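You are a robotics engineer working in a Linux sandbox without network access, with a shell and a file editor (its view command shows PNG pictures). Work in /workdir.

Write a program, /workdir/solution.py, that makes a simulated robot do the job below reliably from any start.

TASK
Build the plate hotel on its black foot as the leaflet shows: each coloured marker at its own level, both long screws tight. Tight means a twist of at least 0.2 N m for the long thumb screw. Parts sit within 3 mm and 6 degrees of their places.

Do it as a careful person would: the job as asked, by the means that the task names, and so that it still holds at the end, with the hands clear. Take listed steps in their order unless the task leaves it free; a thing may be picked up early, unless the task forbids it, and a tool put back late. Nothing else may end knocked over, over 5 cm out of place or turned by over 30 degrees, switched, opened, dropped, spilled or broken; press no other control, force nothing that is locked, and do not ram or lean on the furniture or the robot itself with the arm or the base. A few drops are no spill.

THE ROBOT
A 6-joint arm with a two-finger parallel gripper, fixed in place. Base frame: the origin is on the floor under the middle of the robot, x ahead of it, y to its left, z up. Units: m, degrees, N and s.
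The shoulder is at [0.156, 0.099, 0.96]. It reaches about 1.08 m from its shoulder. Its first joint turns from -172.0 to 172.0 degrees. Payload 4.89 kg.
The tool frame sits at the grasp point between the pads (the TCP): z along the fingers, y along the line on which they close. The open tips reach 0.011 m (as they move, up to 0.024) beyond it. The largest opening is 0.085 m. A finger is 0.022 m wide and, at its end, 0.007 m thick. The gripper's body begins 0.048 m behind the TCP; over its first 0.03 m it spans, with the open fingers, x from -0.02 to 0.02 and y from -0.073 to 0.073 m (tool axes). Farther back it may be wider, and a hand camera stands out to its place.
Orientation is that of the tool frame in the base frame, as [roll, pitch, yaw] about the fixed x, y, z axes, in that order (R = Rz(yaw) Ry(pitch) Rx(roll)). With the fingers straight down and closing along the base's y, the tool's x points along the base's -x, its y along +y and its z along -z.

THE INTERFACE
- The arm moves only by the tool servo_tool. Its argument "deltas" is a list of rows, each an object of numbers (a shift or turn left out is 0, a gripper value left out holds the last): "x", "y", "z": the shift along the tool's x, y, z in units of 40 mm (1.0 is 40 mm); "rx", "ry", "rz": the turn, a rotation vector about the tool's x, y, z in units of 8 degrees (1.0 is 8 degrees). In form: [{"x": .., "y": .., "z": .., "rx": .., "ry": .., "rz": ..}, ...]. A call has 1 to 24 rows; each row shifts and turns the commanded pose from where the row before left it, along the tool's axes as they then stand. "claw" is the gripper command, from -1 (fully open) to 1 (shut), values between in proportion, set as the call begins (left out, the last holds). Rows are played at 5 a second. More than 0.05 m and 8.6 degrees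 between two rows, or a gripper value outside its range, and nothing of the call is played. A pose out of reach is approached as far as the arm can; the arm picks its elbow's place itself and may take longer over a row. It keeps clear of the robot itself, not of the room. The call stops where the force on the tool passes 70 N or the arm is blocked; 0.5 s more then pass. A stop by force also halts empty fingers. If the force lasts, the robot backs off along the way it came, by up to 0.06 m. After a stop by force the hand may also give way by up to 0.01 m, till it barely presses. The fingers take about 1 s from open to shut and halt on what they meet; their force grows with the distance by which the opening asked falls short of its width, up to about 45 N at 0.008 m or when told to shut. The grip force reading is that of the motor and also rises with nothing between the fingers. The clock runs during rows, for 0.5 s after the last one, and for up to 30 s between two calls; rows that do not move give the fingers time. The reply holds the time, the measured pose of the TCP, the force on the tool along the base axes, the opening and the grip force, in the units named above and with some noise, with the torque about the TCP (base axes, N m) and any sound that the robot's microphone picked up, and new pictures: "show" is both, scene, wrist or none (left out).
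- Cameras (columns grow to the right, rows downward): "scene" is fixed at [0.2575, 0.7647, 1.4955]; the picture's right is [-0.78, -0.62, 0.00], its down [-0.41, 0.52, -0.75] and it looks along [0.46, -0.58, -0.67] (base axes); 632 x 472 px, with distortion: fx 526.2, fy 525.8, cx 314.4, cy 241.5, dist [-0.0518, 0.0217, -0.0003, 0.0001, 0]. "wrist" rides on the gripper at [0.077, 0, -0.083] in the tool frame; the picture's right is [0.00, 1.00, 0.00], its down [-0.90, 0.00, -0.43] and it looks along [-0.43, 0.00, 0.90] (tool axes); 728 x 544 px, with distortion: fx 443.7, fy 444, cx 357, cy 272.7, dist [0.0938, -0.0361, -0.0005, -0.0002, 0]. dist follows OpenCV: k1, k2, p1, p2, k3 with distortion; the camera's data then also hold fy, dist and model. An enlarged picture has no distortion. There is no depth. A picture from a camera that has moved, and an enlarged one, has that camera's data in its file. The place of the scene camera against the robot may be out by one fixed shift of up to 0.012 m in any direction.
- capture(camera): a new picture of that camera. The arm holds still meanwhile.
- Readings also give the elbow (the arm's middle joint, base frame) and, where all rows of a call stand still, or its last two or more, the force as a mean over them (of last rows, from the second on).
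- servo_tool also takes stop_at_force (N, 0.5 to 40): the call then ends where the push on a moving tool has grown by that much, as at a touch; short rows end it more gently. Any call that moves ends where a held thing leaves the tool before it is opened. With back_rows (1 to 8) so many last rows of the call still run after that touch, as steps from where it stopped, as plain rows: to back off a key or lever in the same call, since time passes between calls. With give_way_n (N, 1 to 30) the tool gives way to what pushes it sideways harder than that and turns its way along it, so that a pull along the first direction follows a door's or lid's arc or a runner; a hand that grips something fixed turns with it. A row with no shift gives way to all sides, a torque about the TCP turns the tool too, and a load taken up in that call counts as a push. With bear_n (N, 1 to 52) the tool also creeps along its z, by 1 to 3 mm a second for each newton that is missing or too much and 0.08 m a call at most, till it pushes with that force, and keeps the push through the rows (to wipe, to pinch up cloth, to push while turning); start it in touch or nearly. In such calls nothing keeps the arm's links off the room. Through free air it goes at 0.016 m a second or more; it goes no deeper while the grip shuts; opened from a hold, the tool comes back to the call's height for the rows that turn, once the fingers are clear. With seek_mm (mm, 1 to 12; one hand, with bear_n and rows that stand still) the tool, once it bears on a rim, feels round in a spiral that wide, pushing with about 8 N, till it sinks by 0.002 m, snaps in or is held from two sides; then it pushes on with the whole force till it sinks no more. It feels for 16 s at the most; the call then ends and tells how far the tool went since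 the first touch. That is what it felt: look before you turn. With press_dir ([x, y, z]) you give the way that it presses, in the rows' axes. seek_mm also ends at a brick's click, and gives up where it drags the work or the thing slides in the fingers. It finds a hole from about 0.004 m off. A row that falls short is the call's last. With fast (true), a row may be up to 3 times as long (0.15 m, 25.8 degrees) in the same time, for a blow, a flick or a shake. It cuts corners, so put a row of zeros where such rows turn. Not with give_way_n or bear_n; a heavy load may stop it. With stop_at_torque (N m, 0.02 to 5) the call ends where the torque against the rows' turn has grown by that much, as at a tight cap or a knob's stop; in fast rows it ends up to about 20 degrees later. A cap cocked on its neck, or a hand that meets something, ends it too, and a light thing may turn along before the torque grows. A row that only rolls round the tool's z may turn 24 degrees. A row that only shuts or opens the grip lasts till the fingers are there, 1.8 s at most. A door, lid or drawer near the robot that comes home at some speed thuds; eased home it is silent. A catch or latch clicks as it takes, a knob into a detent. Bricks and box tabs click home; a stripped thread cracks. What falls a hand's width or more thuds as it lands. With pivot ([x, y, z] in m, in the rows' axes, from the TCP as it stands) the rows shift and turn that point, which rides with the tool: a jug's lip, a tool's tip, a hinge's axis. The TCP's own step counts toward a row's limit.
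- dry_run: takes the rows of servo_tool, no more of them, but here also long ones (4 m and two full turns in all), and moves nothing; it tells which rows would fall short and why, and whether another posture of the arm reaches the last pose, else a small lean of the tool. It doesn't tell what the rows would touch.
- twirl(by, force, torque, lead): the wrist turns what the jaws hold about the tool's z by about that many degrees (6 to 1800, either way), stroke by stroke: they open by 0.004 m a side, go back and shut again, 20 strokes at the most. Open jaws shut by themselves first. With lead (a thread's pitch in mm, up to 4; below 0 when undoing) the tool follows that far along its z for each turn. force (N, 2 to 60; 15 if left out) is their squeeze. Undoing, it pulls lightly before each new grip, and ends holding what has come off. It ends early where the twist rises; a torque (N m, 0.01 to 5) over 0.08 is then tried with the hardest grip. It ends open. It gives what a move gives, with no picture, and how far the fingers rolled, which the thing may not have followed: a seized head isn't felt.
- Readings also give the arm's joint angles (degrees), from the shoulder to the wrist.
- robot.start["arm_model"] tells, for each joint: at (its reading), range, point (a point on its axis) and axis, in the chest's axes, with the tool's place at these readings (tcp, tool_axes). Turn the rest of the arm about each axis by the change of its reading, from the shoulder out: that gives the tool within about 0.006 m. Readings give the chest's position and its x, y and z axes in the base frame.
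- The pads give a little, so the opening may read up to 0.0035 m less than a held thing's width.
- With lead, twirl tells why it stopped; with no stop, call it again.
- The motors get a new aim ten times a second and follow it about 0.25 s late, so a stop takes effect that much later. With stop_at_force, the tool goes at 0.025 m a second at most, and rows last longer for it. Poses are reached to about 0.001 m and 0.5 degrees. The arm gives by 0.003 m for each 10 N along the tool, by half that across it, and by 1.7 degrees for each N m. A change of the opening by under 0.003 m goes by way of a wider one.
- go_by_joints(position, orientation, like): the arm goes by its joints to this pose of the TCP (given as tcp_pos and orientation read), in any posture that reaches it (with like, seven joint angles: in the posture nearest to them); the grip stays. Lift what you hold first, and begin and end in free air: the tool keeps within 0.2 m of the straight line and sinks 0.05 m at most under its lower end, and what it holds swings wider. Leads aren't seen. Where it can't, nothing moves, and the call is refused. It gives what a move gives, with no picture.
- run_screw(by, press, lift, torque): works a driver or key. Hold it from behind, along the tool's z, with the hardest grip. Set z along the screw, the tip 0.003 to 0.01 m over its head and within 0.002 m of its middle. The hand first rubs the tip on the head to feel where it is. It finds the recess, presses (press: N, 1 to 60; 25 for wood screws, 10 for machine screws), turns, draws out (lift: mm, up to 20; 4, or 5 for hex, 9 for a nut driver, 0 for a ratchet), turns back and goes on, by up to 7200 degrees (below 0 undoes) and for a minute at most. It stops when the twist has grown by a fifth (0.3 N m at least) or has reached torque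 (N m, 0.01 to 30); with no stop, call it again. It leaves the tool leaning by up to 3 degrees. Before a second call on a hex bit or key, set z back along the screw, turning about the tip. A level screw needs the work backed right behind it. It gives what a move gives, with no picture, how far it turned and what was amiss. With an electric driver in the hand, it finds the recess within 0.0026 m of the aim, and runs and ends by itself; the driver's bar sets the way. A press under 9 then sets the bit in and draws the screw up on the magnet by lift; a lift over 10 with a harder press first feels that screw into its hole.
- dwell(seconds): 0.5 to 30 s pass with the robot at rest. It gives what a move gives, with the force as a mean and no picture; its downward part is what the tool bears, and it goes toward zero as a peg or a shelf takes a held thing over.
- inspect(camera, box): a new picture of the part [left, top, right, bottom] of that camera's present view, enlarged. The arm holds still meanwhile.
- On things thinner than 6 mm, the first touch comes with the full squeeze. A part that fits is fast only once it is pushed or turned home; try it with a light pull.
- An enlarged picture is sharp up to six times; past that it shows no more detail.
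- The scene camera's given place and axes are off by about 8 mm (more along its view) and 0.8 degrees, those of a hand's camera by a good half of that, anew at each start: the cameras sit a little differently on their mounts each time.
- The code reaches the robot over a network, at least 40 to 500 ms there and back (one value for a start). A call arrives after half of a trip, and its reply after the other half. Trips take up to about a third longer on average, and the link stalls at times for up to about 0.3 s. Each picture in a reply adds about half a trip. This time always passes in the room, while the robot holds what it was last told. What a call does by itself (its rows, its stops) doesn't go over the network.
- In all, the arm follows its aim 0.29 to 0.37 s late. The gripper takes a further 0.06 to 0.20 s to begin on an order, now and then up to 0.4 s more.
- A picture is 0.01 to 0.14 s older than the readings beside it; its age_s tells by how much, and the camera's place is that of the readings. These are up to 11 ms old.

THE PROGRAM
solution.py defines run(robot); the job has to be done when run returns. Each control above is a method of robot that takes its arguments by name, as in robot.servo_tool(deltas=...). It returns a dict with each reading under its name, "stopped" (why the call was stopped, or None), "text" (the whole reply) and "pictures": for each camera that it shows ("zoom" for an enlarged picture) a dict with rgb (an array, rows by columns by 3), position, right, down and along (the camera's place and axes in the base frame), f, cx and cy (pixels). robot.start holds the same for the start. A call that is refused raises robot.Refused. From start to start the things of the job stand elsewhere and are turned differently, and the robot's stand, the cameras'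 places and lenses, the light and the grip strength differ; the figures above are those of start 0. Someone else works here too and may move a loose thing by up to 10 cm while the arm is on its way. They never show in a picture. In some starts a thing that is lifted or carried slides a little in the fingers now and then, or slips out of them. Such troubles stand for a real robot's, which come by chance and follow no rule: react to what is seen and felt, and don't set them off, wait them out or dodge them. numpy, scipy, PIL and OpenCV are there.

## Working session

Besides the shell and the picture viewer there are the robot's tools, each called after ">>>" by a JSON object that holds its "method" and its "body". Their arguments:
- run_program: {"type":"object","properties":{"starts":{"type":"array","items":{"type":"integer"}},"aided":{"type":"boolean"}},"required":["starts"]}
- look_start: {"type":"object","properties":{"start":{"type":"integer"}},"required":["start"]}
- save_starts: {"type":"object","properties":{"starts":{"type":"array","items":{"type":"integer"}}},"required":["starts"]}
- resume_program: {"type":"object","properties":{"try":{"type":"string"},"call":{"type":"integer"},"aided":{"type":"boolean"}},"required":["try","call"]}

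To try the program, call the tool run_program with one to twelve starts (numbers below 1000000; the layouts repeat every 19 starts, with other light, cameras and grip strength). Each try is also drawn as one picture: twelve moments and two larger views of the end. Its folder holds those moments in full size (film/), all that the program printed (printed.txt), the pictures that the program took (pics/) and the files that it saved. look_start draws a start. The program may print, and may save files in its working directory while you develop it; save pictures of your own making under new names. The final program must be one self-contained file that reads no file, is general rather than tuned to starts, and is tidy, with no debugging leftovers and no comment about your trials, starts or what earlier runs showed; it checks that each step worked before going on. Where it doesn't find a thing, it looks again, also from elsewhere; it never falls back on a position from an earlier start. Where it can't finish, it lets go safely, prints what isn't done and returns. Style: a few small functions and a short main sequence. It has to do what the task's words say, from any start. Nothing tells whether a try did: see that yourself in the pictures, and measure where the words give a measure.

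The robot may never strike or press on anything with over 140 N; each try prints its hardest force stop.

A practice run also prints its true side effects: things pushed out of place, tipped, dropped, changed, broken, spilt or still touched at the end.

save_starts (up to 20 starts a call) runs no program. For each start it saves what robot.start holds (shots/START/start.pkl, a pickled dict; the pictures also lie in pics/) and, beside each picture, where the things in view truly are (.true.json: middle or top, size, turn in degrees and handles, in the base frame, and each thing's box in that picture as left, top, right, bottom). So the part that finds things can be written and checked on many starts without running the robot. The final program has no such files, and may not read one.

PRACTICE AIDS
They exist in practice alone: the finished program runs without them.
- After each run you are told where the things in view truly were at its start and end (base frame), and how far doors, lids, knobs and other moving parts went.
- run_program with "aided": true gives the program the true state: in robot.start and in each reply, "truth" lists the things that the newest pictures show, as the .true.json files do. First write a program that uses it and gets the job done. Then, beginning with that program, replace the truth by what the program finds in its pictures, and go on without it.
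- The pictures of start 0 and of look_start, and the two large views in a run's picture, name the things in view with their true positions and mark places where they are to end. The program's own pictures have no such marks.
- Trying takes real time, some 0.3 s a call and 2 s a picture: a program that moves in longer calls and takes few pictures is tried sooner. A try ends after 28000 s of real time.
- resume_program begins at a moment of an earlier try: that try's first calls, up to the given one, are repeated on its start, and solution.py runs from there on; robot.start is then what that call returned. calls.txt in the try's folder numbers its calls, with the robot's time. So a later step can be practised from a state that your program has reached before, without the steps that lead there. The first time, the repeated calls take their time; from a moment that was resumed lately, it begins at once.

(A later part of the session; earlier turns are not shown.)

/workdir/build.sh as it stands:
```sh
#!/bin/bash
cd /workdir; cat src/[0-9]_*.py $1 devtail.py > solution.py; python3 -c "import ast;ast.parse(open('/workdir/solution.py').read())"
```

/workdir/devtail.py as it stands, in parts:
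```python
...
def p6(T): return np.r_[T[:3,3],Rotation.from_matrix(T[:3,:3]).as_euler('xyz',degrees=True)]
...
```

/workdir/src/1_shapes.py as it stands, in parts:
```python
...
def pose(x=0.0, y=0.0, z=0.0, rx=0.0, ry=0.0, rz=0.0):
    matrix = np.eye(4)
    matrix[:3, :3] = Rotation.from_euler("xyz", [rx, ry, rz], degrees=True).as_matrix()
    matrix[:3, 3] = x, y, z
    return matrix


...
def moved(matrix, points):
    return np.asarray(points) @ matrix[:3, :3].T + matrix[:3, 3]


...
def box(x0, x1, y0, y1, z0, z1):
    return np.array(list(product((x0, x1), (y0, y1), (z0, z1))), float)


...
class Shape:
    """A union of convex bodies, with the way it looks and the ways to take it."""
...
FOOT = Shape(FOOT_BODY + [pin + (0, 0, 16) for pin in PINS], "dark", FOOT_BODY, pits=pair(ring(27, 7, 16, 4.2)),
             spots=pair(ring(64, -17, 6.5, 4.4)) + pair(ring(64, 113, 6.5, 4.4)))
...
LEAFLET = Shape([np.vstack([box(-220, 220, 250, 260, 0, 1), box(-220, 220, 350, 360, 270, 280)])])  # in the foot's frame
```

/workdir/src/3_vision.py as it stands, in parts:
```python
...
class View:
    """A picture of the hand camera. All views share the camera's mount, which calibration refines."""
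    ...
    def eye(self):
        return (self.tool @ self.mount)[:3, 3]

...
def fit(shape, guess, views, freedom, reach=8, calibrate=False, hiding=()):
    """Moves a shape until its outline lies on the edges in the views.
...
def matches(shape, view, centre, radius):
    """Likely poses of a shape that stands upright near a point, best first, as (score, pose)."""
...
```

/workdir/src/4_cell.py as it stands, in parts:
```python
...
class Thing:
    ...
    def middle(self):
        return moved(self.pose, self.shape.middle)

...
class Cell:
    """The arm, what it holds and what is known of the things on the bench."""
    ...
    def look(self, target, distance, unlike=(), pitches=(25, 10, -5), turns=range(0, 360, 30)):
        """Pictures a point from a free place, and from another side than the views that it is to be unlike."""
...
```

>>> {"method": "run_program", "body": {"starts": [0,1,2], "aided": true}}

```text
start 0: the program ran to its end; ended at 52 s after 20 calls; force stops 0; side effects: none; picture: runs/013_start0/film.png
truly, at the start (base frame, m): red level marker middle [0.573, -0.008, 0.752], turned -19.0 degrees; hotel shelf middle [0.677, 0.209, 0.749], turned -94.0 degrees; spacer block middle [0.932, 0.165, 0.761], turned 45.0 degrees; yellow level marker middle [0.701, 0.062, 0.752], turned -20.0 degrees; hotel shelf middle [0.673, -0.107, 0.749], turned -89.0 degrees; spacer block middle [0.927, -0.105, 0.761], turned -47.0 degrees; green level marker middle [0.808, -0.057, 0.752], turned 114.0 degrees; hotel shelf middle [0.69, 0.34, 0.749], turned -92.0 degrees; spacer block middle [0.89, 0.304, 0.761], turned -152.0 degrees; blue level marker middle [0.859, 0.063, 0.757], turned -141.0 degrees; hotel shelf middle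 [0.687, -0.257, 0.749], turned -96.0 degrees; spacer block middle [0.981, -0.224, 0.761], turned -7.0 degrees; purple level marker middle [0.61, 0.058, 0.752], turned 147.0 degrees; hotel shelf middle [0.725, 0.498, 0.749], turned -73.0 degrees; head block middle [0.933, -0.314, 0.747], turned -1.0 degrees; long thumb screw middle [0.93, 0.493, 0.846], turned -107.0 degrees
truly, at the end (base frame, m): red level marker middle [0.573, -0.008, 0.752], turned -19.0 degrees; hotel shelf middle [0.677, 0.209, 0.749], turned -94.0 degrees; spacer block middle [0.932, 0.165, 0.761], turned 45.0 degrees; yellow level marker middle [0.701, 0.062, 0.752], turned -20.0 degrees; hotel shelf middle [0.673, -0.107, 0.749], turned -89.0 degrees; spacer block middle [0.927, -0.105, 0.761], turned -47.0 degrees; green level marker middle [0.808, -0.057, 0.752], turned 114.0 degrees; hotel shelf middle [0.69, 0.34, 0.749], turned -92.0 degrees; spacer block middle [0.89, 0.304, 0.761], turned -152.0 degrees; blue level marker middle [0.859, 0.063, 0.757], turned -141.0 degrees; hotel shelf middle [0.687, -0.257, 0.749], turned -96.0 degrees; spacer block middle [0.981, -0.224, 0.761], turned -7.0 degrees; purple level marker middle [0.61, 0.058, 0.752], turned 147.0 degrees; hotel shelf middle [0.725, 0.498, 0.749], turned -73.0 degrees; head block middle [0.933, -0.314, 0.747], turned -1.0 degrees; long thumb screw middle [0.93, 0.493, 0.846], turned -107.0 degrees
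foot [765.9  45.8 740.5   0.   -0.  -90. ] 0.9722222222222222
cal [770.1  50.  739.3   0.   -0.  -90. ] 0.9639215686274509 [ 80.6   1.7 -79.3 -25.6   0.2  89.9]
calls 20 sim 51.9 real 49 cpu 2 from 2006

start 1: the program ran to its end; ended at 5 s after 2 calls; force stops 0; side effects: none; picture: runs/013_start1/film.png
truly, at the start (base frame, m): red level marker middle [0.756, -0.074, 0.752], turned -115.0 degrees; hotel shelf middle [0.745, 0.16, 0.749], turned -90.0 degrees; spacer block middle [0.921, 0.16, 0.761], turned 162.0 degrees; yellow level marker middle [0.756, 0.02, 0.752], turned 96.0 degrees; hotel shelf middle [0.751, -0.164, 0.749], turned -87.0 degrees; spacer block middle [0.957, -0.171, 0.761], turned 150.0 degrees; green level marker middle [0.625, -0.026, 0.752], turned 107.0 degrees; hotel shelf middle [0.776, 0.278, 0.749], turned -90.0 degrees; spacer block middle [0.99, 0.301, 0.761], turned -99.0 degrees; blue level marker middle [0.756, 0.035, 0.747], turned -96.0 degrees; hotel shelf middle [0.736, -0.294, 0.749], turned -88.0 degrees; spacer block middle [0.975, -0.305, 0.761], turned -116.0 degrees; purple level marker middle [0.648, 0.075, 0.752], turned -136.0 degrees; hotel shelf middle [0.73, 0.421, 0.749], turned -105.0 degrees; head block middle [0.848, -0.449, 0.747], turned -29.0 degrees; long thumb screw middle [0.92, 0.493, 0.846], turned -96.0 degrees
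truly, at the end (base frame, m): red level marker middle [0.756, -0.074, 0.752], turned -115.0 degrees; hotel shelf middle [0.745, 0.16, 0.749], turned -90.0 degrees; spacer block middle [0.921, 0.16, 0.761], turned 162.0 degrees; yellow level marker middle [0.756, 0.02, 0.752], turned 96.0 degrees; hotel shelf middle [0.751, -0.164, 0.749], turned -87.0 degrees; spacer block middle [0.957, -0.171, 0.761], turned 150.0 degrees; green level marker middle [0.625, -0.026, 0.752], turned 107.0 degrees; hotel shelf middle [0.776, 0.278, 0.749], turned -90.0 degrees; spacer block middle [0.99, 0.301, 0.761], turned -99.0 degrees; blue level marker middle [0.756, 0.035, 0.747], turned -96.0 degrees; hotel shelf middle [0.736, -0.294, 0.749], turned -88.0 degrees; spacer block middle [0.975, -0.305, 0.761], turned -116.0 degrees; purple level marker middle [0.648, 0.075, 0.752], turned -136.0 degrees; hotel shelf middle [0.73, 0.421, 0.749], turned -105.0 degrees; head block middle [0.848, -0.449, 0.747], turned -29.0 degrees; long thumb screw middle [0.92, 0.493, 0.846], turned -96.0 degrees
foot [912.6   0.5 738.7   0.    0.   90.2] 0.8320610687022901
Traceback (most recent call last):
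  File "solution.py", line 570, in run
    try: _run(LOG)
         ~~~~^^^^^
  File "solution.py", line 539, in run
    for x in (480,170,-130,-420): cell.look(moved(F,(x,0,0)),620)
                                  ~~~~~~~~~^^^^^^^^^^^^^^^^^^^^^^
  File "solution.py", line 530, in look
    raise Trouble("there is no place to look from")
<run_path>.Trouble: there is no place to look from

calls 2 sim 5.0 real 6 cpu 1 from 2006

start 2: the program ran to its end; ended at 42 s after 18 calls; force stops 0; side effects: none; picture: runs/013_start2/film.png
truly, at the start (base frame, m): red level marker middle [0.653, -0.154, 0.748], turned 59.0 degrees; hotel shelf middle [0.626, 0.104, 0.749], turned -90.0 degrees; spacer block middle [0.881, 0.055, 0.761], turned 63.0 degrees; yellow level marker middle [0.543, -0.062, 0.752], turned -1.0 degrees; hotel shelf middle [0.663, -0.215, 0.749], turned -93.0 degrees; spacer block middle [0.851, -0.184, 0.761], turned 6.0 degrees; green level marker middle [0.55, -0.128, 0.752], turned -120.0 degrees; hotel shelf middle [0.636, 0.24, 0.749], turned -81.0 degrees; spacer block middle [0.964, 0.212, 0.761], turned -1.0 degrees; blue level marker middle [0.512, 0.015, 0.752], turned -19.0 degrees; hotel shelf middle [0.658, -0.338, 0.749], turned -91.0 degrees; spacer block middle [0.9, -0.399, 0.761], turned -146.0 degrees; purple level marker middle [0.606, -0.051, 0.758], turned -90.0 degrees; hotel shelf middle [0.645, 0.389, 0.749], turned -90.0 degrees; head block middle [0.721, -0.469, 0.747], turned -35.0 degrees; long thumb screw middle [0.832, 0.435, 0.846], turned -58.0 degrees
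truly, at the end (base frame, m): red level marker middle [0.653, -0.154, 0.748], turned 59.0 degrees; hotel shelf middle [0.626, 0.104, 0.749], turned -90.0 degrees; spacer block middle [0.881, 0.055, 0.761], turned 63.0 degrees; yellow level marker middle [0.543, -0.062, 0.752], turned -1.0 degrees; hotel shelf middle [0.663, -0.215, 0.749], turned -93.0 degrees; spacer block middle [0.851, -0.184, 0.761], turned 6.0 degrees; green level marker middle [0.55, -0.128, 0.752], turned -120.0 degrees; hotel shelf middle [0.636, 0.24, 0.749], turned -81.0 degrees; spacer block middle [0.964, 0.212, 0.761], turned -1.0 degrees; blue level marker middle [0.512, 0.015, 0.752], turned -19.0 degrees; hotel shelf middle [0.658, -0.338, 0.749], turned -91.0 degrees; purple level marker middle [0.606, -0.051, 0.758], turned -90.0 degrees; hotel shelf middle [0.645, 0.389, 0.749], turned -90.0 degrees; head block middle [0.721, -0.469, 0.747], turned -35.0 degrees; long thumb screw middle [0.832, 0.435, 0.846], turned -58.0 degrees; long thumb screw middle [0.863, 0.384, 0.846], turned -58.0 degrees
foot [808.1 -51.  743.6   0.1  -0.   89.5] 0.7152777777777778
cal [813.9 -49.9 739.8   0.1  -0.   89.8] 0.6425855513307985 [ 74.1   0.7 -76.4 -25.4   0.4  89.7]
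Traceback (most recent call last):
  File "solution.py", line 570, in run
    try: _run(LOG)
         ~~~~^^^^^
  File "solution.py", line 547, in run
    cell.look(moved(F,(0,300,130)),520,pitches=(-30,-20),turns=(0,))
    ~~~~~~~~~^^^^^^^^^^^^^^^^^^^^^^^^^^^^^^^^^^^^^^^^^^^^^^^^^^^^^^^
  File "solution.py", line 530, in look
    raise Trouble("there is no place to look from")
<run_path>.Trouble: there is no place to look from

calls 18 sim 41.7 real 42 cpu 2 from 2008
```

```bash
cd /workdir; ls runs/013_start0/pics
```

```text
000_scene.json
000_scene.png
000_wrist.json
000_wrist.png
002_wrist.json
002_wrist.png
005_wrist.json
005_wrist.png
008_wrist.json
008_wrist.png
011_wrist.json
011_wrist.png
013_wrist.json
013_wrist.png
016_wrist.json
016_wrist.png
019_wrist.json
019_wrist.png
022_wrist.json
022_wrist.png
025_wrist.json
025_wrist.png
028_wrist.json
028_wrist.png
```

```bash
cd /workdir; cat > exp.py <<'E'
def run(robot):
    cell=Cell(robot)
    c=np.array([720,-40,740.]); v=cell.look(c,620)
    flip=pose(*FOOT.middle[:2],rz=180)@pose(*-FOOT.middle[:2])
    fits=[fit(FOOT,W@f,[v],(10,10,3,.5,.5,10)) for _,W in matches(FOOT,v,c,300)[:4] for f in (np.eye(4),flip)]
    F,q=max(fits,key=lambda f:f[1]); print('foot',p6(F),sorted(round(float(f[1]),2) for f in fits)[-3:])
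    cell.things+=[Thing(FOOT,F),Thing(LEAFLET,F)]
    for x in (480,170,-130,-420):
        try: cell.look(moved(F,(x,0,0)),620)
        except Trouble as e: print(x,e)
    cell.things+=[Thing(Shape([box(-520,-340,60,260,0,210)]),F)]
    vs=[]
    for turn,pitch in ((-90,0),(0,-15),(90,0),(150,25)):
        try: vs.append(cell.look(moved(F,(0,-10,16)),290,turns=(turn,turn-15,turn+15),pitches=(pitch,)))
        except Trouble as e: print(turn,e)
    F,q=fit(FOOT,F,vs+[v],(10,10,5,.01,.01,3),24,True); print('cal',p6(F),round(q,2),p6(View.mount))
    cell.look(moved(F,(0,300,130)),480,pitches=(-30,-20),turns=(0,))
E
./build.sh exp.py
```

```text
(no output)
```

>>> {"method": "run_program", "body": {"starts": [0,1,2,3,4,5,6,7,8,9], "aided": true}}

```text
start 0: the program ran to its end; ended at 52 s after 20 calls; force stops 0; side effects: none; picture: runs/014_start0/film.png
truly, at the start (base frame, m): red level marker middle [0.573, -0.008, 0.752], turned -19.0 degrees; hotel shelf middle [0.677, 0.209, 0.749], turned -94.0 degrees; spacer block middle [0.932, 0.165, 0.761], turned 45.0 degrees; yellow level marker middle [0.701, 0.062, 0.752], turned -20.0 degrees; hotel shelf middle [0.673, -0.107, 0.749], turned -89.0 degrees; spacer block middle [0.927, -0.105, 0.761], turned -47.0 degrees; green level marker middle [0.808, -0.057, 0.752], turned 114.0 degrees; hotel shelf middle [0.69, 0.34, 0.749], turned -92.0 degrees; spacer block middle [0.89, 0.304, 0.761], turned -152.0 degrees; blue level marker middle [0.859, 0.063, 0.757], turned -141.0 degrees; hotel shelf middle [0.687, -0.257, 0.749], turned -96.0 degrees; spacer block middle [0.981, -0.224, 0.761], turned -7.0 degrees; purple level marker middle [0.61, 0.058, 0.752], turned 147.0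 degrees; hotel shelf middle [0.725, 0.498, 0.749], turned -73.0 degrees; head block middle [0.933, -0.314, 0.747], turned -1.0 degrees; long thumb screw middle [0.93, 0.493, 0.846], turned -107.0 degrees
truly, at the end (base frame, m): red level marker middle [0.573, -0.008, 0.752], turned -19.0 degrees; hotel shelf middle [0.677, 0.209, 0.749], turned -94.0 degrees; spacer block middle [0.932, 0.165, 0.761], turned 45.0 degrees; yellow level marker middle [0.701, 0.062, 0.752], turned -20.0 degrees; hotel shelf middle [0.673, -0.107, 0.749], turned -89.0 degrees; spacer block middle [0.927, -0.105, 0.761], turned -47.0 degrees; green level marker middle [0.808, -0.057, 0.752], turned 114.0 degrees; hotel shelf middle [0.69, 0.34, 0.749], turned -92.0 degrees; spacer block middle [0.89, 0.304, 0.761], turned -152.0 degrees; blue level marker middle [0.859, 0.063, 0.757], turned -141.0 degrees; hotel shelf middle [0.687, -0.257, 0.749], turned -96.0 degrees; spacer block middle [0.981, -0.224, 0.761], turned -7.0 degrees; purple level marker middle [0.61, 0.058, 0.752], turned 147.0 degrees; hotel shelf middle [0.725, 0.498, 0.749], turned -73.0 degrees; head block middle [0.933, -0.314, 0.747], turned -1.0 degrees; long thumb screw middle [0.93, 0.493, 0.846], turned -107.0 degrees
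foot [765.9  45.8 740.5   0.   -0.  -90. ] [0.42, 0.79, 0.97]
cal [769.9  50.1 739.5   0.   -0.  -90. ] 0.98 [ 80.8   2.1 -79.6 -25.6   0.1  89.8]
calls 20 sim 51.9 real 53 cpu 2 from 2110

start 1: the program ran to its end; ended at 54 s after 21 calls; force stops 0; side effects: none; picture: runs/014_start1/film.png
truly, at the start (base frame, m): red level marker middle [0.756, -0.074, 0.752], turned -115.0 degrees; hotel shelf middle [0.745, 0.16, 0.749], turned -90.0 degrees; spacer block middle [0.921, 0.16, 0.761], turned 162.0 degrees; yellow level marker middle [0.756, 0.02, 0.752], turned 96.0 degrees; hotel shelf middle [0.751, -0.164, 0.749], turned -87.0 degrees; spacer block middle [0.957, -0.171, 0.761], turned 150.0 degrees; green level marker middle [0.625, -0.026, 0.752], turned 107.0 degrees; hotel shelf middle [0.776, 0.278, 0.749], turned -90.0 degrees; spacer block middle [0.99, 0.301, 0.761], turned -99.0 degrees; blue level marker middle [0.756, 0.035, 0.747], turned -96.0 degrees; hotel shelf middle [0.736, -0.294, 0.749], turned -88.0 degrees; spacer block middle [0.975, -0.305, 0.761], turned -116.0 degrees; purple level marker middle [0.648, 0.075, 0.752], turned -136.0 degrees; hotel shelf middle [0.73, 0.421, 0.749], turned -105.0 degrees; head block middle [0.848, -0.449, 0.747], turned -29.0 degrees; long thumb screw middle [0.92, 0.493, 0.846], turned -96.0 degrees
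truly, at the end (base frame, m): red level marker middle [0.756, -0.074, 0.752], turned -115.0 degrees; hotel shelf middle [0.745, 0.16, 0.749], turned -90.0 degrees; spacer block middle [0.921, 0.16, 0.761], turned 162.0 degrees; yellow level marker middle [0.756, 0.02, 0.752], turned 96.0 degrees; hotel shelf middle [0.751, -0.164, 0.749], turned -87.0 degrees; spacer block middle [0.957, -0.171, 0.761], turned 150.0 degrees; green level marker middle [0.625, -0.026, 0.752], turned 107.0 degrees; hotel shelf middle [0.776, 0.278, 0.749], turned -90.0 degrees; spacer block middle [0.99, 0.301, 0.761], turned -99.0 degrees; blue level marker middle [0.756, 0.035, 0.747], turned -96.0 degrees; hotel shelf middle [0.736, -0.294, 0.749], turned -88.0 degrees; spacer block middle [0.975, -0.305, 0.761], turned -116.0 degrees; purple level marker middle [0.648, 0.075, 0.752], turned -136.0 degrees; hotel shelf middle [0.73, 0.421, 0.749], turned -105.0 degrees; head block middle [0.848, -0.449, 0.747], turned -29.0 degrees; long thumb screw middle [0.92, 0.493, 0.846], turned -96.0 degrees
foot [818.8   0.1 738.9  -0.1  -0.  -89.7] [0.36, 0.83, 1.0]
cal [820.1  -0.1 739.2  -0.1  -0.  -89.8] 0.96 [ 77.2  -0.9 -83.  -25.6  -0.   90. ]
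calls 21 sim 54.3 real 51 cpu 2 from 2136

start 2: the program ran to its end; ended at 48 s after 20 calls; force stops 0; side effects: none; picture: runs/014_start2/film.png
truly, at the start (base frame, m): red level marker middle [0.653, -0.154, 0.748], turned 59.0 degrees; hotel shelf middle [0.626, 0.104, 0.749], turned -90.0 degrees; spacer block middle [0.881, 0.055, 0.761], turned 63.0 degrees; yellow level marker middle [0.543, -0.062, 0.752], turned -1.0 degrees; hotel shelf middle [0.663, -0.215, 0.749], turned -93.0 degrees; spacer block middle [0.851, -0.184, 0.761], turned 6.0 degrees; green level marker middle [0.55, -0.128, 0.752], turned -120.0 degrees; hotel shelf middle [0.636, 0.24, 0.749], turned -81.0 degrees; spacer block middle [0.964, 0.212, 0.761], turned -1.0 degrees; blue level marker middle [0.512, 0.015, 0.752], turned -19.0 degrees; hotel shelf middle [0.658, -0.338, 0.749], turned -91.0 degrees; spacer block middle [0.9, -0.399, 0.761], turned -146.0 degrees; purple level marker middle [0.606, -0.051, 0.758], turned -90.0 degrees; hotel shelf middle [0.645, 0.389, 0.749], turned -90.0 degrees; head block middle [0.721, -0.469, 0.747], turned -35.0 degrees; long thumb screw middle [0.832, 0.435, 0.846], turned -58.0 degrees
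truly, at the end (base frame, m): red level marker middle [0.653, -0.154, 0.748], turned 59.0 degrees; hotel shelf middle [0.626, 0.104, 0.749], turned -90.0 degrees; spacer block middle [0.881, 0.055, 0.761], turned 63.0 degrees; yellow level marker middle [0.543, -0.062, 0.752], turned -1.0 degrees; hotel shelf middle [0.663, -0.215, 0.749], turned -93.0 degrees; spacer block middle [0.851, -0.184, 0.761], turned 6.0 degrees; green level marker middle [0.55, -0.128, 0.752], turned -120.0 degrees; hotel shelf middle [0.636, 0.24, 0.749], turned -81.0 degrees; spacer block middle [0.964, 0.212, 0.761], turned -1.0 degrees; blue level marker middle [0.512, 0.015, 0.752], turned -19.0 degrees; hotel shelf middle [0.658, -0.338, 0.749], turned -91.0 degrees; spacer block middle [0.9, -0.399, 0.761], turned -146.0 degrees; purple level marker middle [0.606, -0.051, 0.758], turned -90.0 degrees; hotel shelf middle [0.645, 0.389, 0.749], turned -90.0 degrees; head block middle [0.721, -0.469, 0.747], turned -35.0 degrees; long thumb screw middle [0.832, 0.435, 0.846], turned -58.0 degrees
foot [714.2 -50.2 744.1   0.1   0.  -90.4] [0.37, 0.72, 0.91]
cal [720.  -50.  739.9   0.1   0.  -90.6] 0.96 [ 74.7   0.8 -76.4 -25.5   0.4  89.9]
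calls 20 sim 47.5 real 47 cpu 2 from 2140

start 3: the program ran to its end; ended at 52 s after 20 calls; force stops 0; side effects: none; picture: runs/014_start3/film.png
truly, at the start (base frame, m): red level marker middle [0.591, -0.092, 0.752], turned -136.0 degrees; hotel shelf middle [0.672, 0.109, 0.749], turned -91.0 degrees; spacer block middle [0.926, 0.088, 0.761], turned -56.0 degrees; yellow level marker middle [0.826, 0.08, 0.752], turned -177.0 degrees; hotel shelf middle [0.686, -0.208, 0.749], turned -88.0 degrees; spacer block middle [0.849, -0.246, 0.761], turned -94.0 degrees; green level marker middle [0.69, -0.125, 0.752], turned -138.0 degrees; hotel shelf middle [0.673, 0.277, 0.749], turned -95.0 degrees; spacer block middle [0.886, 0.277, 0.761], turned -96.0 degrees; blue level marker middle [0.585, -0.026, 0.752], turned 70.0 degrees; hotel shelf middle [0.695, -0.342, 0.749], turned -90.0 degrees; spacer block middle [0.934, -0.458, 0.761], turned -133.0 degrees; purple level marker middle [0.699, -0.102, 0.752], turned -128.0 degrees; hotel shelf middle [0.719, 0.408, 0.749], turned -92.0 degrees; head block middle [0.706, -0.471, 0.747], turned 77.0 degrees; long thumb screw middle [0.926, 0.433, 0.846], turned -98.0 degrees
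truly, at the end (base frame, m): red level marker middle [0.591, -0.092, 0.752], turned -136.0 degrees; hotel shelf middle [0.672, 0.109, 0.749], turned -91.0 degrees; spacer block middle [0.926, 0.088, 0.761], turned -56.0 degrees; yellow level marker middle [0.826, 0.08, 0.752], turned -177.0 degrees; hotel shelf middle [0.686, -0.208, 0.749], turned -88.0 degrees; spacer block middle [0.849, -0.246, 0.761], turned -94.0 degrees; green level marker middle [0.69, -0.125, 0.752], turned -138.0 degrees; hotel shelf middle [0.673, 0.277, 0.749], turned -95.0 degrees; spacer block middle [0.886, 0.277, 0.761], turned -96.0 degrees; blue level marker middle [0.585, -0.026, 0.752], turned 70.0 degrees; hotel shelf middle [0.695, -0.342, 0.749], turned -90.0 degrees; spacer block middle [0.934, -0.458, 0.761], turned -133.0 degrees; purple level marker middle [0.699, -0.102, 0.752], turned -128.0 degrees; hotel shelf middle [0.719, 0.408, 0.749], turned -92.0 degrees; head block middle [0.706, -0.471, 0.747], turned 77.0 degrees; long thumb screw middle [0.926, 0.433, 0.846], turned -98.0 degrees
foot [771.3 -55.6 738.4  -0.1  -0.  -89.9] [0.23, 0.77, 0.99]
cal [769.8 -49.9 739.8  -0.1  -0.  -89.8] 0.97 [ 82.6   0.2 -84.5 -25.4  -0.2  90.1]
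calls 20 sim 51.6 real 54 cpu 2 from 2109

start 4: the program ran to its end; ended at 49 s after 20 calls; force stops 0; side effects: none; picture: runs/014_start4/film.png
truly, at the start (base frame, m): red level marker middle [0.841, -0.226, 0.752], turned 30.0 degrees; hotel shelf middle [0.719, 0.069, 0.749], turned -87.0 degrees; spacer block middle [0.925, 0.088, 0.761], turned 176.0 degrees; yellow level marker middle [0.698, -0.05, 0.752], turned -7.0 degrees; hotel shelf middle [0.695, -0.26, 0.749], turned -90.0 degrees; spacer block middle [0.974, -0.068, 0.761], turned -84.0 degrees; green level marker middle [0.699, -0.097, 0.752], turned 81.0 degrees; hotel shelf middle [0.704, 0.208, 0.749], turned -94.0 degrees; spacer block middle [0.875, 0.193, 0.761], turned -92.0 degrees; blue level marker middle [0.567, -0.186, 0.752], turned -73.0 degrees; hotel shelf middle [0.781, -0.453, 0.749], turned -169.0 degrees; spacer block middle [0.985, -0.422, 0.761], turned -122.0 degrees; purple level marker middle [0.582, 0.01, 0.752], turned 96.0 degrees; hotel shelf middle [0.72, 0.354, 0.749], turned -93.0 degrees; head block middle [0.686, -0.646, 0.747], turned -17.0 degrees; long thumb screw middle [0.954, 0.354, 0.846], turned -110.0 degrees
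truly, at the end (base frame, m): red level marker middle [0.841, -0.226, 0.752], turned 30.0 degrees; hotel shelf middle [0.719, 0.069, 0.749], turned -87.0 degrees; spacer block middle [0.925, 0.088, 0.761], turned 176.0 degrees; yellow level marker middle [0.698, -0.05, 0.752], turned -7.0 degrees; hotel shelf middle [0.695, -0.26, 0.749], turned -90.0 degrees; spacer block middle [0.974, -0.068, 0.761], turned -84.0 degrees; green level marker middle [0.699, -0.097, 0.752], turned 81.0 degrees; hotel shelf middle [0.704, 0.208, 0.749], turned -94.0 degrees; spacer block middle [0.875, 0.193, 0.761], turned -92.0 degrees; blue level marker middle [0.567, -0.186, 0.752], turned -73.0 degrees; hotel shelf middle [0.781, -0.453, 0.749], turned -169.0 degrees; spacer block middle [0.985, -0.422, 0.761], turned -122.0 degrees; purple level marker middle [0.582, 0.01, 0.752], turned 96.0 degrees; hotel shelf middle [0.72, 0.354, 0.749], turned -93.0 degrees; head block middle [0.686, -0.646, 0.747], turned -17.0 degrees; long thumb screw middle [0.954, 0.354, 0.846], turned -110.0 degrees
foot [771.7 -96.8 741.9   0.1  -0.  -89.7] [0.31, 0.74, 1.0]
cal [ 770.1 -100.1  738.8    0.1   -0.   -89.7] 0.98 [ 75.1  -1.7 -80.8 -25.7  -0.   90. ]
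calls 20 sim 49.0 real 47 cpu 2 from 2110

start 5: the program ran to its end; ended at 53 s after 20 calls; force stops 0; side effects: none; picture: runs/014_start5/film.png
truly, at the start (base frame, m): red level marker middle [0.69, -0.068, 0.752], turned -58.0 degrees; hotel shelf middle [0.705, 0.157, 0.749], turned -87.0 degrees; spacer block middle [0.898, 0.143, 0.761], turned -28.0 degrees; yellow level marker middle [0.562, 0.116, 0.752], turned -16.0 degrees; hotel shelf middle [0.695, -0.16, 0.749], turned -90.0 degrees; spacer block middle [0.872, -0.143, 0.761], turned 171.0 degrees; green level marker middle [0.728, -0.062, 0.752], turned -106.0 degrees; hotel shelf middle [0.703, 0.298, 0.749], turned -90.0 degrees; spacer block middle [0.912, 0.299, 0.761], turned 113.0 degrees; blue level marker middle [0.588, -0.079, 0.752], turned -89.0 degrees; hotel shelf middle [0.684, -0.303, 0.749], turned -80.0 degrees; spacer block middle [0.932, -0.324, 0.761], turned 174.0 degrees; purple level marker middle [0.589, -0.027, 0.752], turned -142.0 degrees; hotel shelf middle [0.689, 0.445, 0.749], turned -85.0 degrees; head block middle [0.695, -0.523, 0.747], turned -63.0 degrees; long thumb screw middle [0.908, 0.462, 0.846], turned -116.0 degrees
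truly, at the end (base frame, m): red level marker middle [0.69, -0.068, 0.752], turned -58.0 degrees; hotel shelf middle [0.705, 0.157, 0.749], turned -87.0 degrees; spacer block middle [0.898, 0.143, 0.761], turned -28.0 degrees; yellow level marker middle [0.562, 0.116, 0.752], turned -16.0 degrees; hotel shelf middle [0.695, -0.16, 0.749], turned -90.0 degrees; spacer block middle [0.872, -0.143, 0.761], turned 171.0 degrees; green level marker middle [0.728, -0.062, 0.752], turned -106.0 degrees; hotel shelf middle [0.703, 0.298, 0.749], turned -90.0 degrees; spacer block middle [0.912, 0.299, 0.761], turned 113.0 degrees; blue level marker middle [0.588, -0.079, 0.752], turned -89.0 degrees; hotel shelf middle [0.684, -0.303, 0.749], turned -80.0 degrees; spacer block middle [0.932, -0.324, 0.761], turned 174.0 degrees; purple level marker middle [0.589, -0.027, 0.752], turned -142.0 degrees; hotel shelf middle [0.689, 0.445, 0.749], turned -85.0 degrees; head block middle [0.695, -0.523, 0.747], turned -63.0 degrees; long thumb screw middle [0.908, 0.462, 0.846], turned -116.0 degrees
foot [765.8  -2.2 738.6  -0.   -0.1 -89.8] [0.27, 0.73, 0.98]
cal [770.    0.1 739.1  -0.1  -0.1 -89.7] 0.98 [ 77.4   2.7 -84.7 -25.3   0.1  89.9]
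calls 20 sim 52.8 real 43 cpu 2 from 2166

start 6: the program ran to its end; ended at 62 s after 22 calls; force stops 0; side effects: none; picture: runs/014_start6/film.png
truly, at the start (base frame, m): red level marker middle [0.436, -0.042, 0.752], turned 124.0 degrees; hotel shelf middle [0.529, 0.058, 0.749], turned -87.0 degrees; spacer block middle [0.758, 0.042, 0.761], turned -103.0 degrees; yellow level marker middle [0.582, -0.049, 0.748], turned -92.0 degrees; hotel shelf middle [0.545, -0.26, 0.749], turned -90.0 degrees; spacer block middle [0.754, -0.244, 0.761], turned -47.0 degrees; green level marker middle [0.44, -0.167, 0.752], turned -153.0 degrees; hotel shelf middle [0.545, 0.192, 0.749], turned -90.0 degrees; spacer block middle [0.724, 0.197, 0.761], turned 154.0 degrees; blue level marker middle [0.437, -0.082, 0.752], turned -167.0 degrees; hotel shelf middle [0.578, -0.389, 0.749], turned -88.0 degrees; spacer block middle [0.571, -0.522, 0.761], turned 35.0 degrees; purple level marker middle [0.566, -0.095, 0.752], turned -114.0 degrees; hotel shelf middle [0.523, 0.34, 0.749], turned -93.0 degrees; head block middle [0.76, -0.41, 0.747], turned -105.0 degrees; long thumb screw middle [0.848, 0.369, 0.846], turned -105.0 degrees
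truly, at the end (base frame, m): red level marker middle [0.436, -0.042, 0.752], turned 124.0 degrees; hotel shelf middle [0.529, 0.058, 0.749], turned -87.0 degrees; spacer block middle [0.758, 0.042, 0.761], turned -103.0 degrees; yellow level marker middle [0.582, -0.049, 0.748], turned -92.0 degrees; hotel shelf middle [0.545, -0.26, 0.749], turned -90.0 degrees; spacer block middle [0.754, -0.244, 0.761], turned -47.0 degrees; green level marker middle [0.44, -0.167, 0.752], turned -153.0 degrees; hotel shelf middle [0.545, 0.192, 0.749], turned -90.0 degrees; spacer block middle [0.724, 0.197, 0.761], turned 154.0 degrees; blue level marker middle [0.437, -0.082, 0.752], turned -167.0 degrees; hotel shelf middle [0.578, -0.389, 0.749], turned -88.0 degrees; spacer block middle [0.571, -0.522, 0.761], turned 35.0 degrees; purple level marker middle [0.566, -0.095, 0.752], turned -114.0 degrees; hotel shelf middle [0.523, 0.34, 0.749], turned -93.0 degrees; head block middle [0.76, -0.41, 0.747], turned -105.0 degrees; long thumb screw middle [0.848, 0.369, 0.846], turned -105.0 degrees
foot [ 619.3 -101.3  745.6    0.1   -0.1  -89.7] [0.27, 0.71, 0.86]
cal [ 620.  -100.   739.     0.1   -0.1  -90. ] 0.96 [ 72.9  -5.2 -72.8 -25.6   0.5  90. ]
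calls 22 sim 61.8 real 50 cpu 2 from 2166

start 7: the program ran to its end; ended at 51 s after 21 calls; force stops 0; side effects: none; picture: runs/014_start7/film.png
truly, at the start (base frame, m): red level marker middle [0.488, -0.061, 0.752], turned -162.0 degrees; hotel shelf middle [0.583, 0.117, 0.749], turned -88.0 degrees; spacer block middle [0.84, 0.003, 0.761], turned 59.0 degrees; yellow level marker middle [0.599, 0.024, 0.752], turned -44.0 degrees; hotel shelf middle [0.579, -0.213, 0.749], turned 95.0 degrees; spacer block middle [0.773, -0.243, 0.761], turned -105.0 degrees; green level marker middle [0.608, -0.085, 0.752], turned 18.0 degrees; hotel shelf middle [0.585, 0.252, 0.749], turned -91.0 degrees; spacer block middle [0.774, 0.139, 0.761], turned -166.0 degrees; blue level marker middle [0.638, -0.028, 0.757], turned -18.0 degrees; hotel shelf middle [0.588, -0.362, 0.749], turned -89.0 degrees; spacer block middle [0.796, -0.39, 0.761], turned -5.0 degrees; purple level marker middle [0.603, -0.016, 0.752], turned 69.0 degrees; hotel shelf middle [0.579, 0.395, 0.749], turned -97.0 degrees; head block middle [0.587, -0.579, 0.747], turned 21.0 degrees; long thumb screw middle [0.776, 0.285, 0.846], turned -86.0 degrees
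truly, at the end (base frame, m): red level marker middle [0.488, -0.061, 0.752], turned -162.0 degrees; hotel shelf middle [0.583, 0.117, 0.749], turned -88.0 degrees; spacer block middle [0.84, 0.003, 0.761], turned 59.0 degrees; yellow level marker middle [0.599, 0.024, 0.752], turned -44.0 degrees; hotel shelf middle [0.579, -0.213, 0.749], turned 95.0 degrees; spacer block middle [0.773, -0.243, 0.761], turned -105.0 degrees; green level marker middle [0.608, -0.085, 0.752], turned 18.0 degrees; hotel shelf middle [0.585, 0.252, 0.749], turned -91.0 degrees; spacer block middle [0.774, 0.139, 0.761], turned -166.0 degrees; blue level marker middle [0.638, -0.028, 0.757], turned -18.0 degrees; hotel shelf middle [0.588, -0.362, 0.749], turned -89.0 degrees; spacer block middle [0.796, -0.39, 0.761], turned -5.0 degrees; purple level marker middle [0.603, -0.016, 0.752], turned 69.0 degrees; hotel shelf middle [0.579, 0.395, 0.749], turned -97.0 degrees; head block middle [0.587, -0.579, 0.747], turned 21.0 degrees; long thumb screw middle [0.776, 0.285, 0.846], turned -86.0 degrees
foot [661.9 -44.6 736.8  -0.2  -0.  -89.8] [0.4, 0.75, 0.97]
cal [669.9 -50.  740.   -0.2  -0.  -89.9] 0.94 [ 77.3  -1.1 -89.1 -25.8  -0.7  90.3]
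calls 21 sim 51.1 real 48 cpu 2 from 2138

start 8: the program ran to its end; ended at 49 s after 20 calls; force stops 0; side effects: none; picture: runs/014_start8/film.png
truly, at the start (base frame, m): red level marker middle [0.553, -0.069, 0.752], turned 47.0 degrees; hotel shelf middle [0.645, 0.06, 0.749], turned -90.0 degrees; spacer block middle [0.816, 0.072, 0.761], turned -66.0 degrees; yellow level marker middle [0.515, 0.092, 0.752], turned 114.0 degrees; hotel shelf middle [0.648, -0.255, 0.749], turned -91.0 degrees; spacer block middle [0.83, -0.293, 0.761], turned 93.0 degrees; green level marker middle [0.655, -0.175, 0.752], turned 164.0 degrees; hotel shelf middle [0.641, 0.199, 0.749], turned -89.0 degrees; spacer block middle [0.997, 0.166, 0.761], turned -6.0 degrees; blue level marker middle [0.51, -0.151, 0.752], turned 80.0 degrees; hotel shelf middle [0.637, -0.415, 0.749], turned -101.0 degrees; spacer block middle [0.832, -0.459, 0.761], turned -65.0 degrees; purple level marker middle [0.649, -0.106, 0.752], turned 121.0 degrees; hotel shelf middle [0.668, 0.357, 0.749], turned -98.0 degrees; head block middle [0.666, -0.587, 0.747], turned -128.0 degrees; long thumb screw middle [0.893, 0.378, 0.846], turned -106.0 degrees
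truly, at the end (base frame, m): red level marker middle [0.553, -0.069, 0.752], turned 47.0 degrees; hotel shelf middle [0.645, 0.06, 0.749], turned -90.0 degrees; spacer block middle [0.816, 0.072, 0.761], turned -66.0 degrees; yellow level marker middle [0.515, 0.092, 0.752], turned 114.0 degrees; hotel shelf middle [0.648, -0.255, 0.749], turned -91.0 degrees; spacer block middle [0.83, -0.293, 0.761], turned 93.0 degrees; green level marker middle [0.655, -0.175, 0.752], turned 164.0 degrees; hotel shelf middle [0.641, 0.199, 0.749], turned -89.0 degrees; spacer block middle [0.997, 0.166, 0.761], turned -6.0 degrees; blue level marker middle [0.51, -0.151, 0.752], turned 80.0 degrees; hotel shelf middle [0.637, -0.415, 0.749], turned -101.0 degrees; spacer block middle [0.832, -0.459, 0.761], turned -65.0 degrees; purple level marker middle [0.649, -0.106, 0.752], turned 121.0 degrees; hotel shelf middle [0.668, 0.357, 0.749], turned -98.0 degrees; head block middle [0.666, -0.587, 0.747], turned -128.0 degrees; long thumb screw middle [0.893, 0.378, 0.846], turned -106.0 degrees
foot [ 716.7 -103.4  744.1    0.1   -0.1  -89.8] [0.36, 0.69, 0.97]
cal [ 719.8 -100.   739.9    0.1   -0.1  -90. ] 0.99 [ 71.9   0.1 -78.8 -25.5  -0.3  90.2]
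calls 20 sim 48.5 real 45 cpu 2 from 2139

start 9: the program ran to its end; ended at 62 s after 21 calls; force stops 0; side effects: none; picture: runs/014_start9/film.png
truly, at the start (base frame, m): red level marker middle [0.713, 0.023, 0.747], turned -89.0 degrees; hotel shelf middle [0.687, 0.217, 0.749], turned -89.0 degrees; spacer block middle [0.888, 0.205, 0.761], turned 56.0 degrees; yellow level marker middle [0.58, 0.112, 0.752], turned 2.0 degrees; hotel shelf middle [0.743, -0.128, 0.749], turned -96.0 degrees; spacer block middle [0.917, -0.048, 0.761], turned 68.0 degrees; green level marker middle [0.75, -0.011, 0.757], turned -33.0 degrees; hotel shelf middle [0.701, 0.347, 0.749], turned -88.0 degrees; spacer block middle [0.862, 0.359, 0.761], turned -81.0 degrees; blue level marker middle [0.704, 0.107, 0.748], turned 89.0 degrees; hotel shelf middle [0.662, -0.282, 0.749], turned -87.0 degrees; spacer block middle [0.87, -0.265, 0.761], turned -175.0 degrees; purple level marker middle [0.735, 0.04, 0.751], turned 159.0 degrees; hotel shelf middle [0.756, 0.505, 0.749], turned -90.0 degrees; head block middle [0.614, -0.437, 0.747], turned 62.0 degrees; long thumb screw middle [0.956, 0.508, 0.846], turned -90.0 degrees
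truly, at the end (base frame, m): red level marker middle [0.713, 0.023, 0.747], turned -89.0 degrees; hotel shelf middle [0.687, 0.217, 0.749], turned -89.0 degrees; spacer block middle [0.888, 0.205, 0.761], turned 56.0 degrees; yellow level marker middle [0.58, 0.112, 0.752], turned 2.0 degrees; hotel shelf middle [0.743, -0.128, 0.749], turned -96.0 degrees; spacer block middle [0.917, -0.048, 0.761], turned 68.0 degrees; green level marker middle [0.75, -0.011, 0.757], turned -33.0 degrees; hotel shelf middle [0.701, 0.347, 0.749], turned -88.0 degrees; spacer block middle [0.862, 0.359, 0.761], turned -81.0 degrees; blue level marker middle [0.704, 0.107, 0.748], turned 89.0 degrees; hotel shelf middle [0.662, -0.282, 0.749], turned -87.0 degrees; spacer block middle [0.87, -0.265, 0.761], turned -175.0 degrees; purple level marker middle [0.735, 0.04, 0.751], turned 159.0 degrees; hotel shelf middle [0.756, 0.505, 0.749], turned -90.0 degrees; head block middle [0.614, -0.437, 0.747], turned 62.0 degrees; long thumb screw middle [0.956, 0.508, 0.846], turned -90.0 degrees
foot [772.7  53.5 741.3   0.    0.  -90.2] [0.43, 0.72, 0.94]
cal [770.1  50.  739.2   0.    0.  -90.1] 0.92 [ 79.3   1.5 -79.2 -25.5   0.1  90. ]
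calls 21 sim 61.8 real 56 cpu 2 from 2111
```

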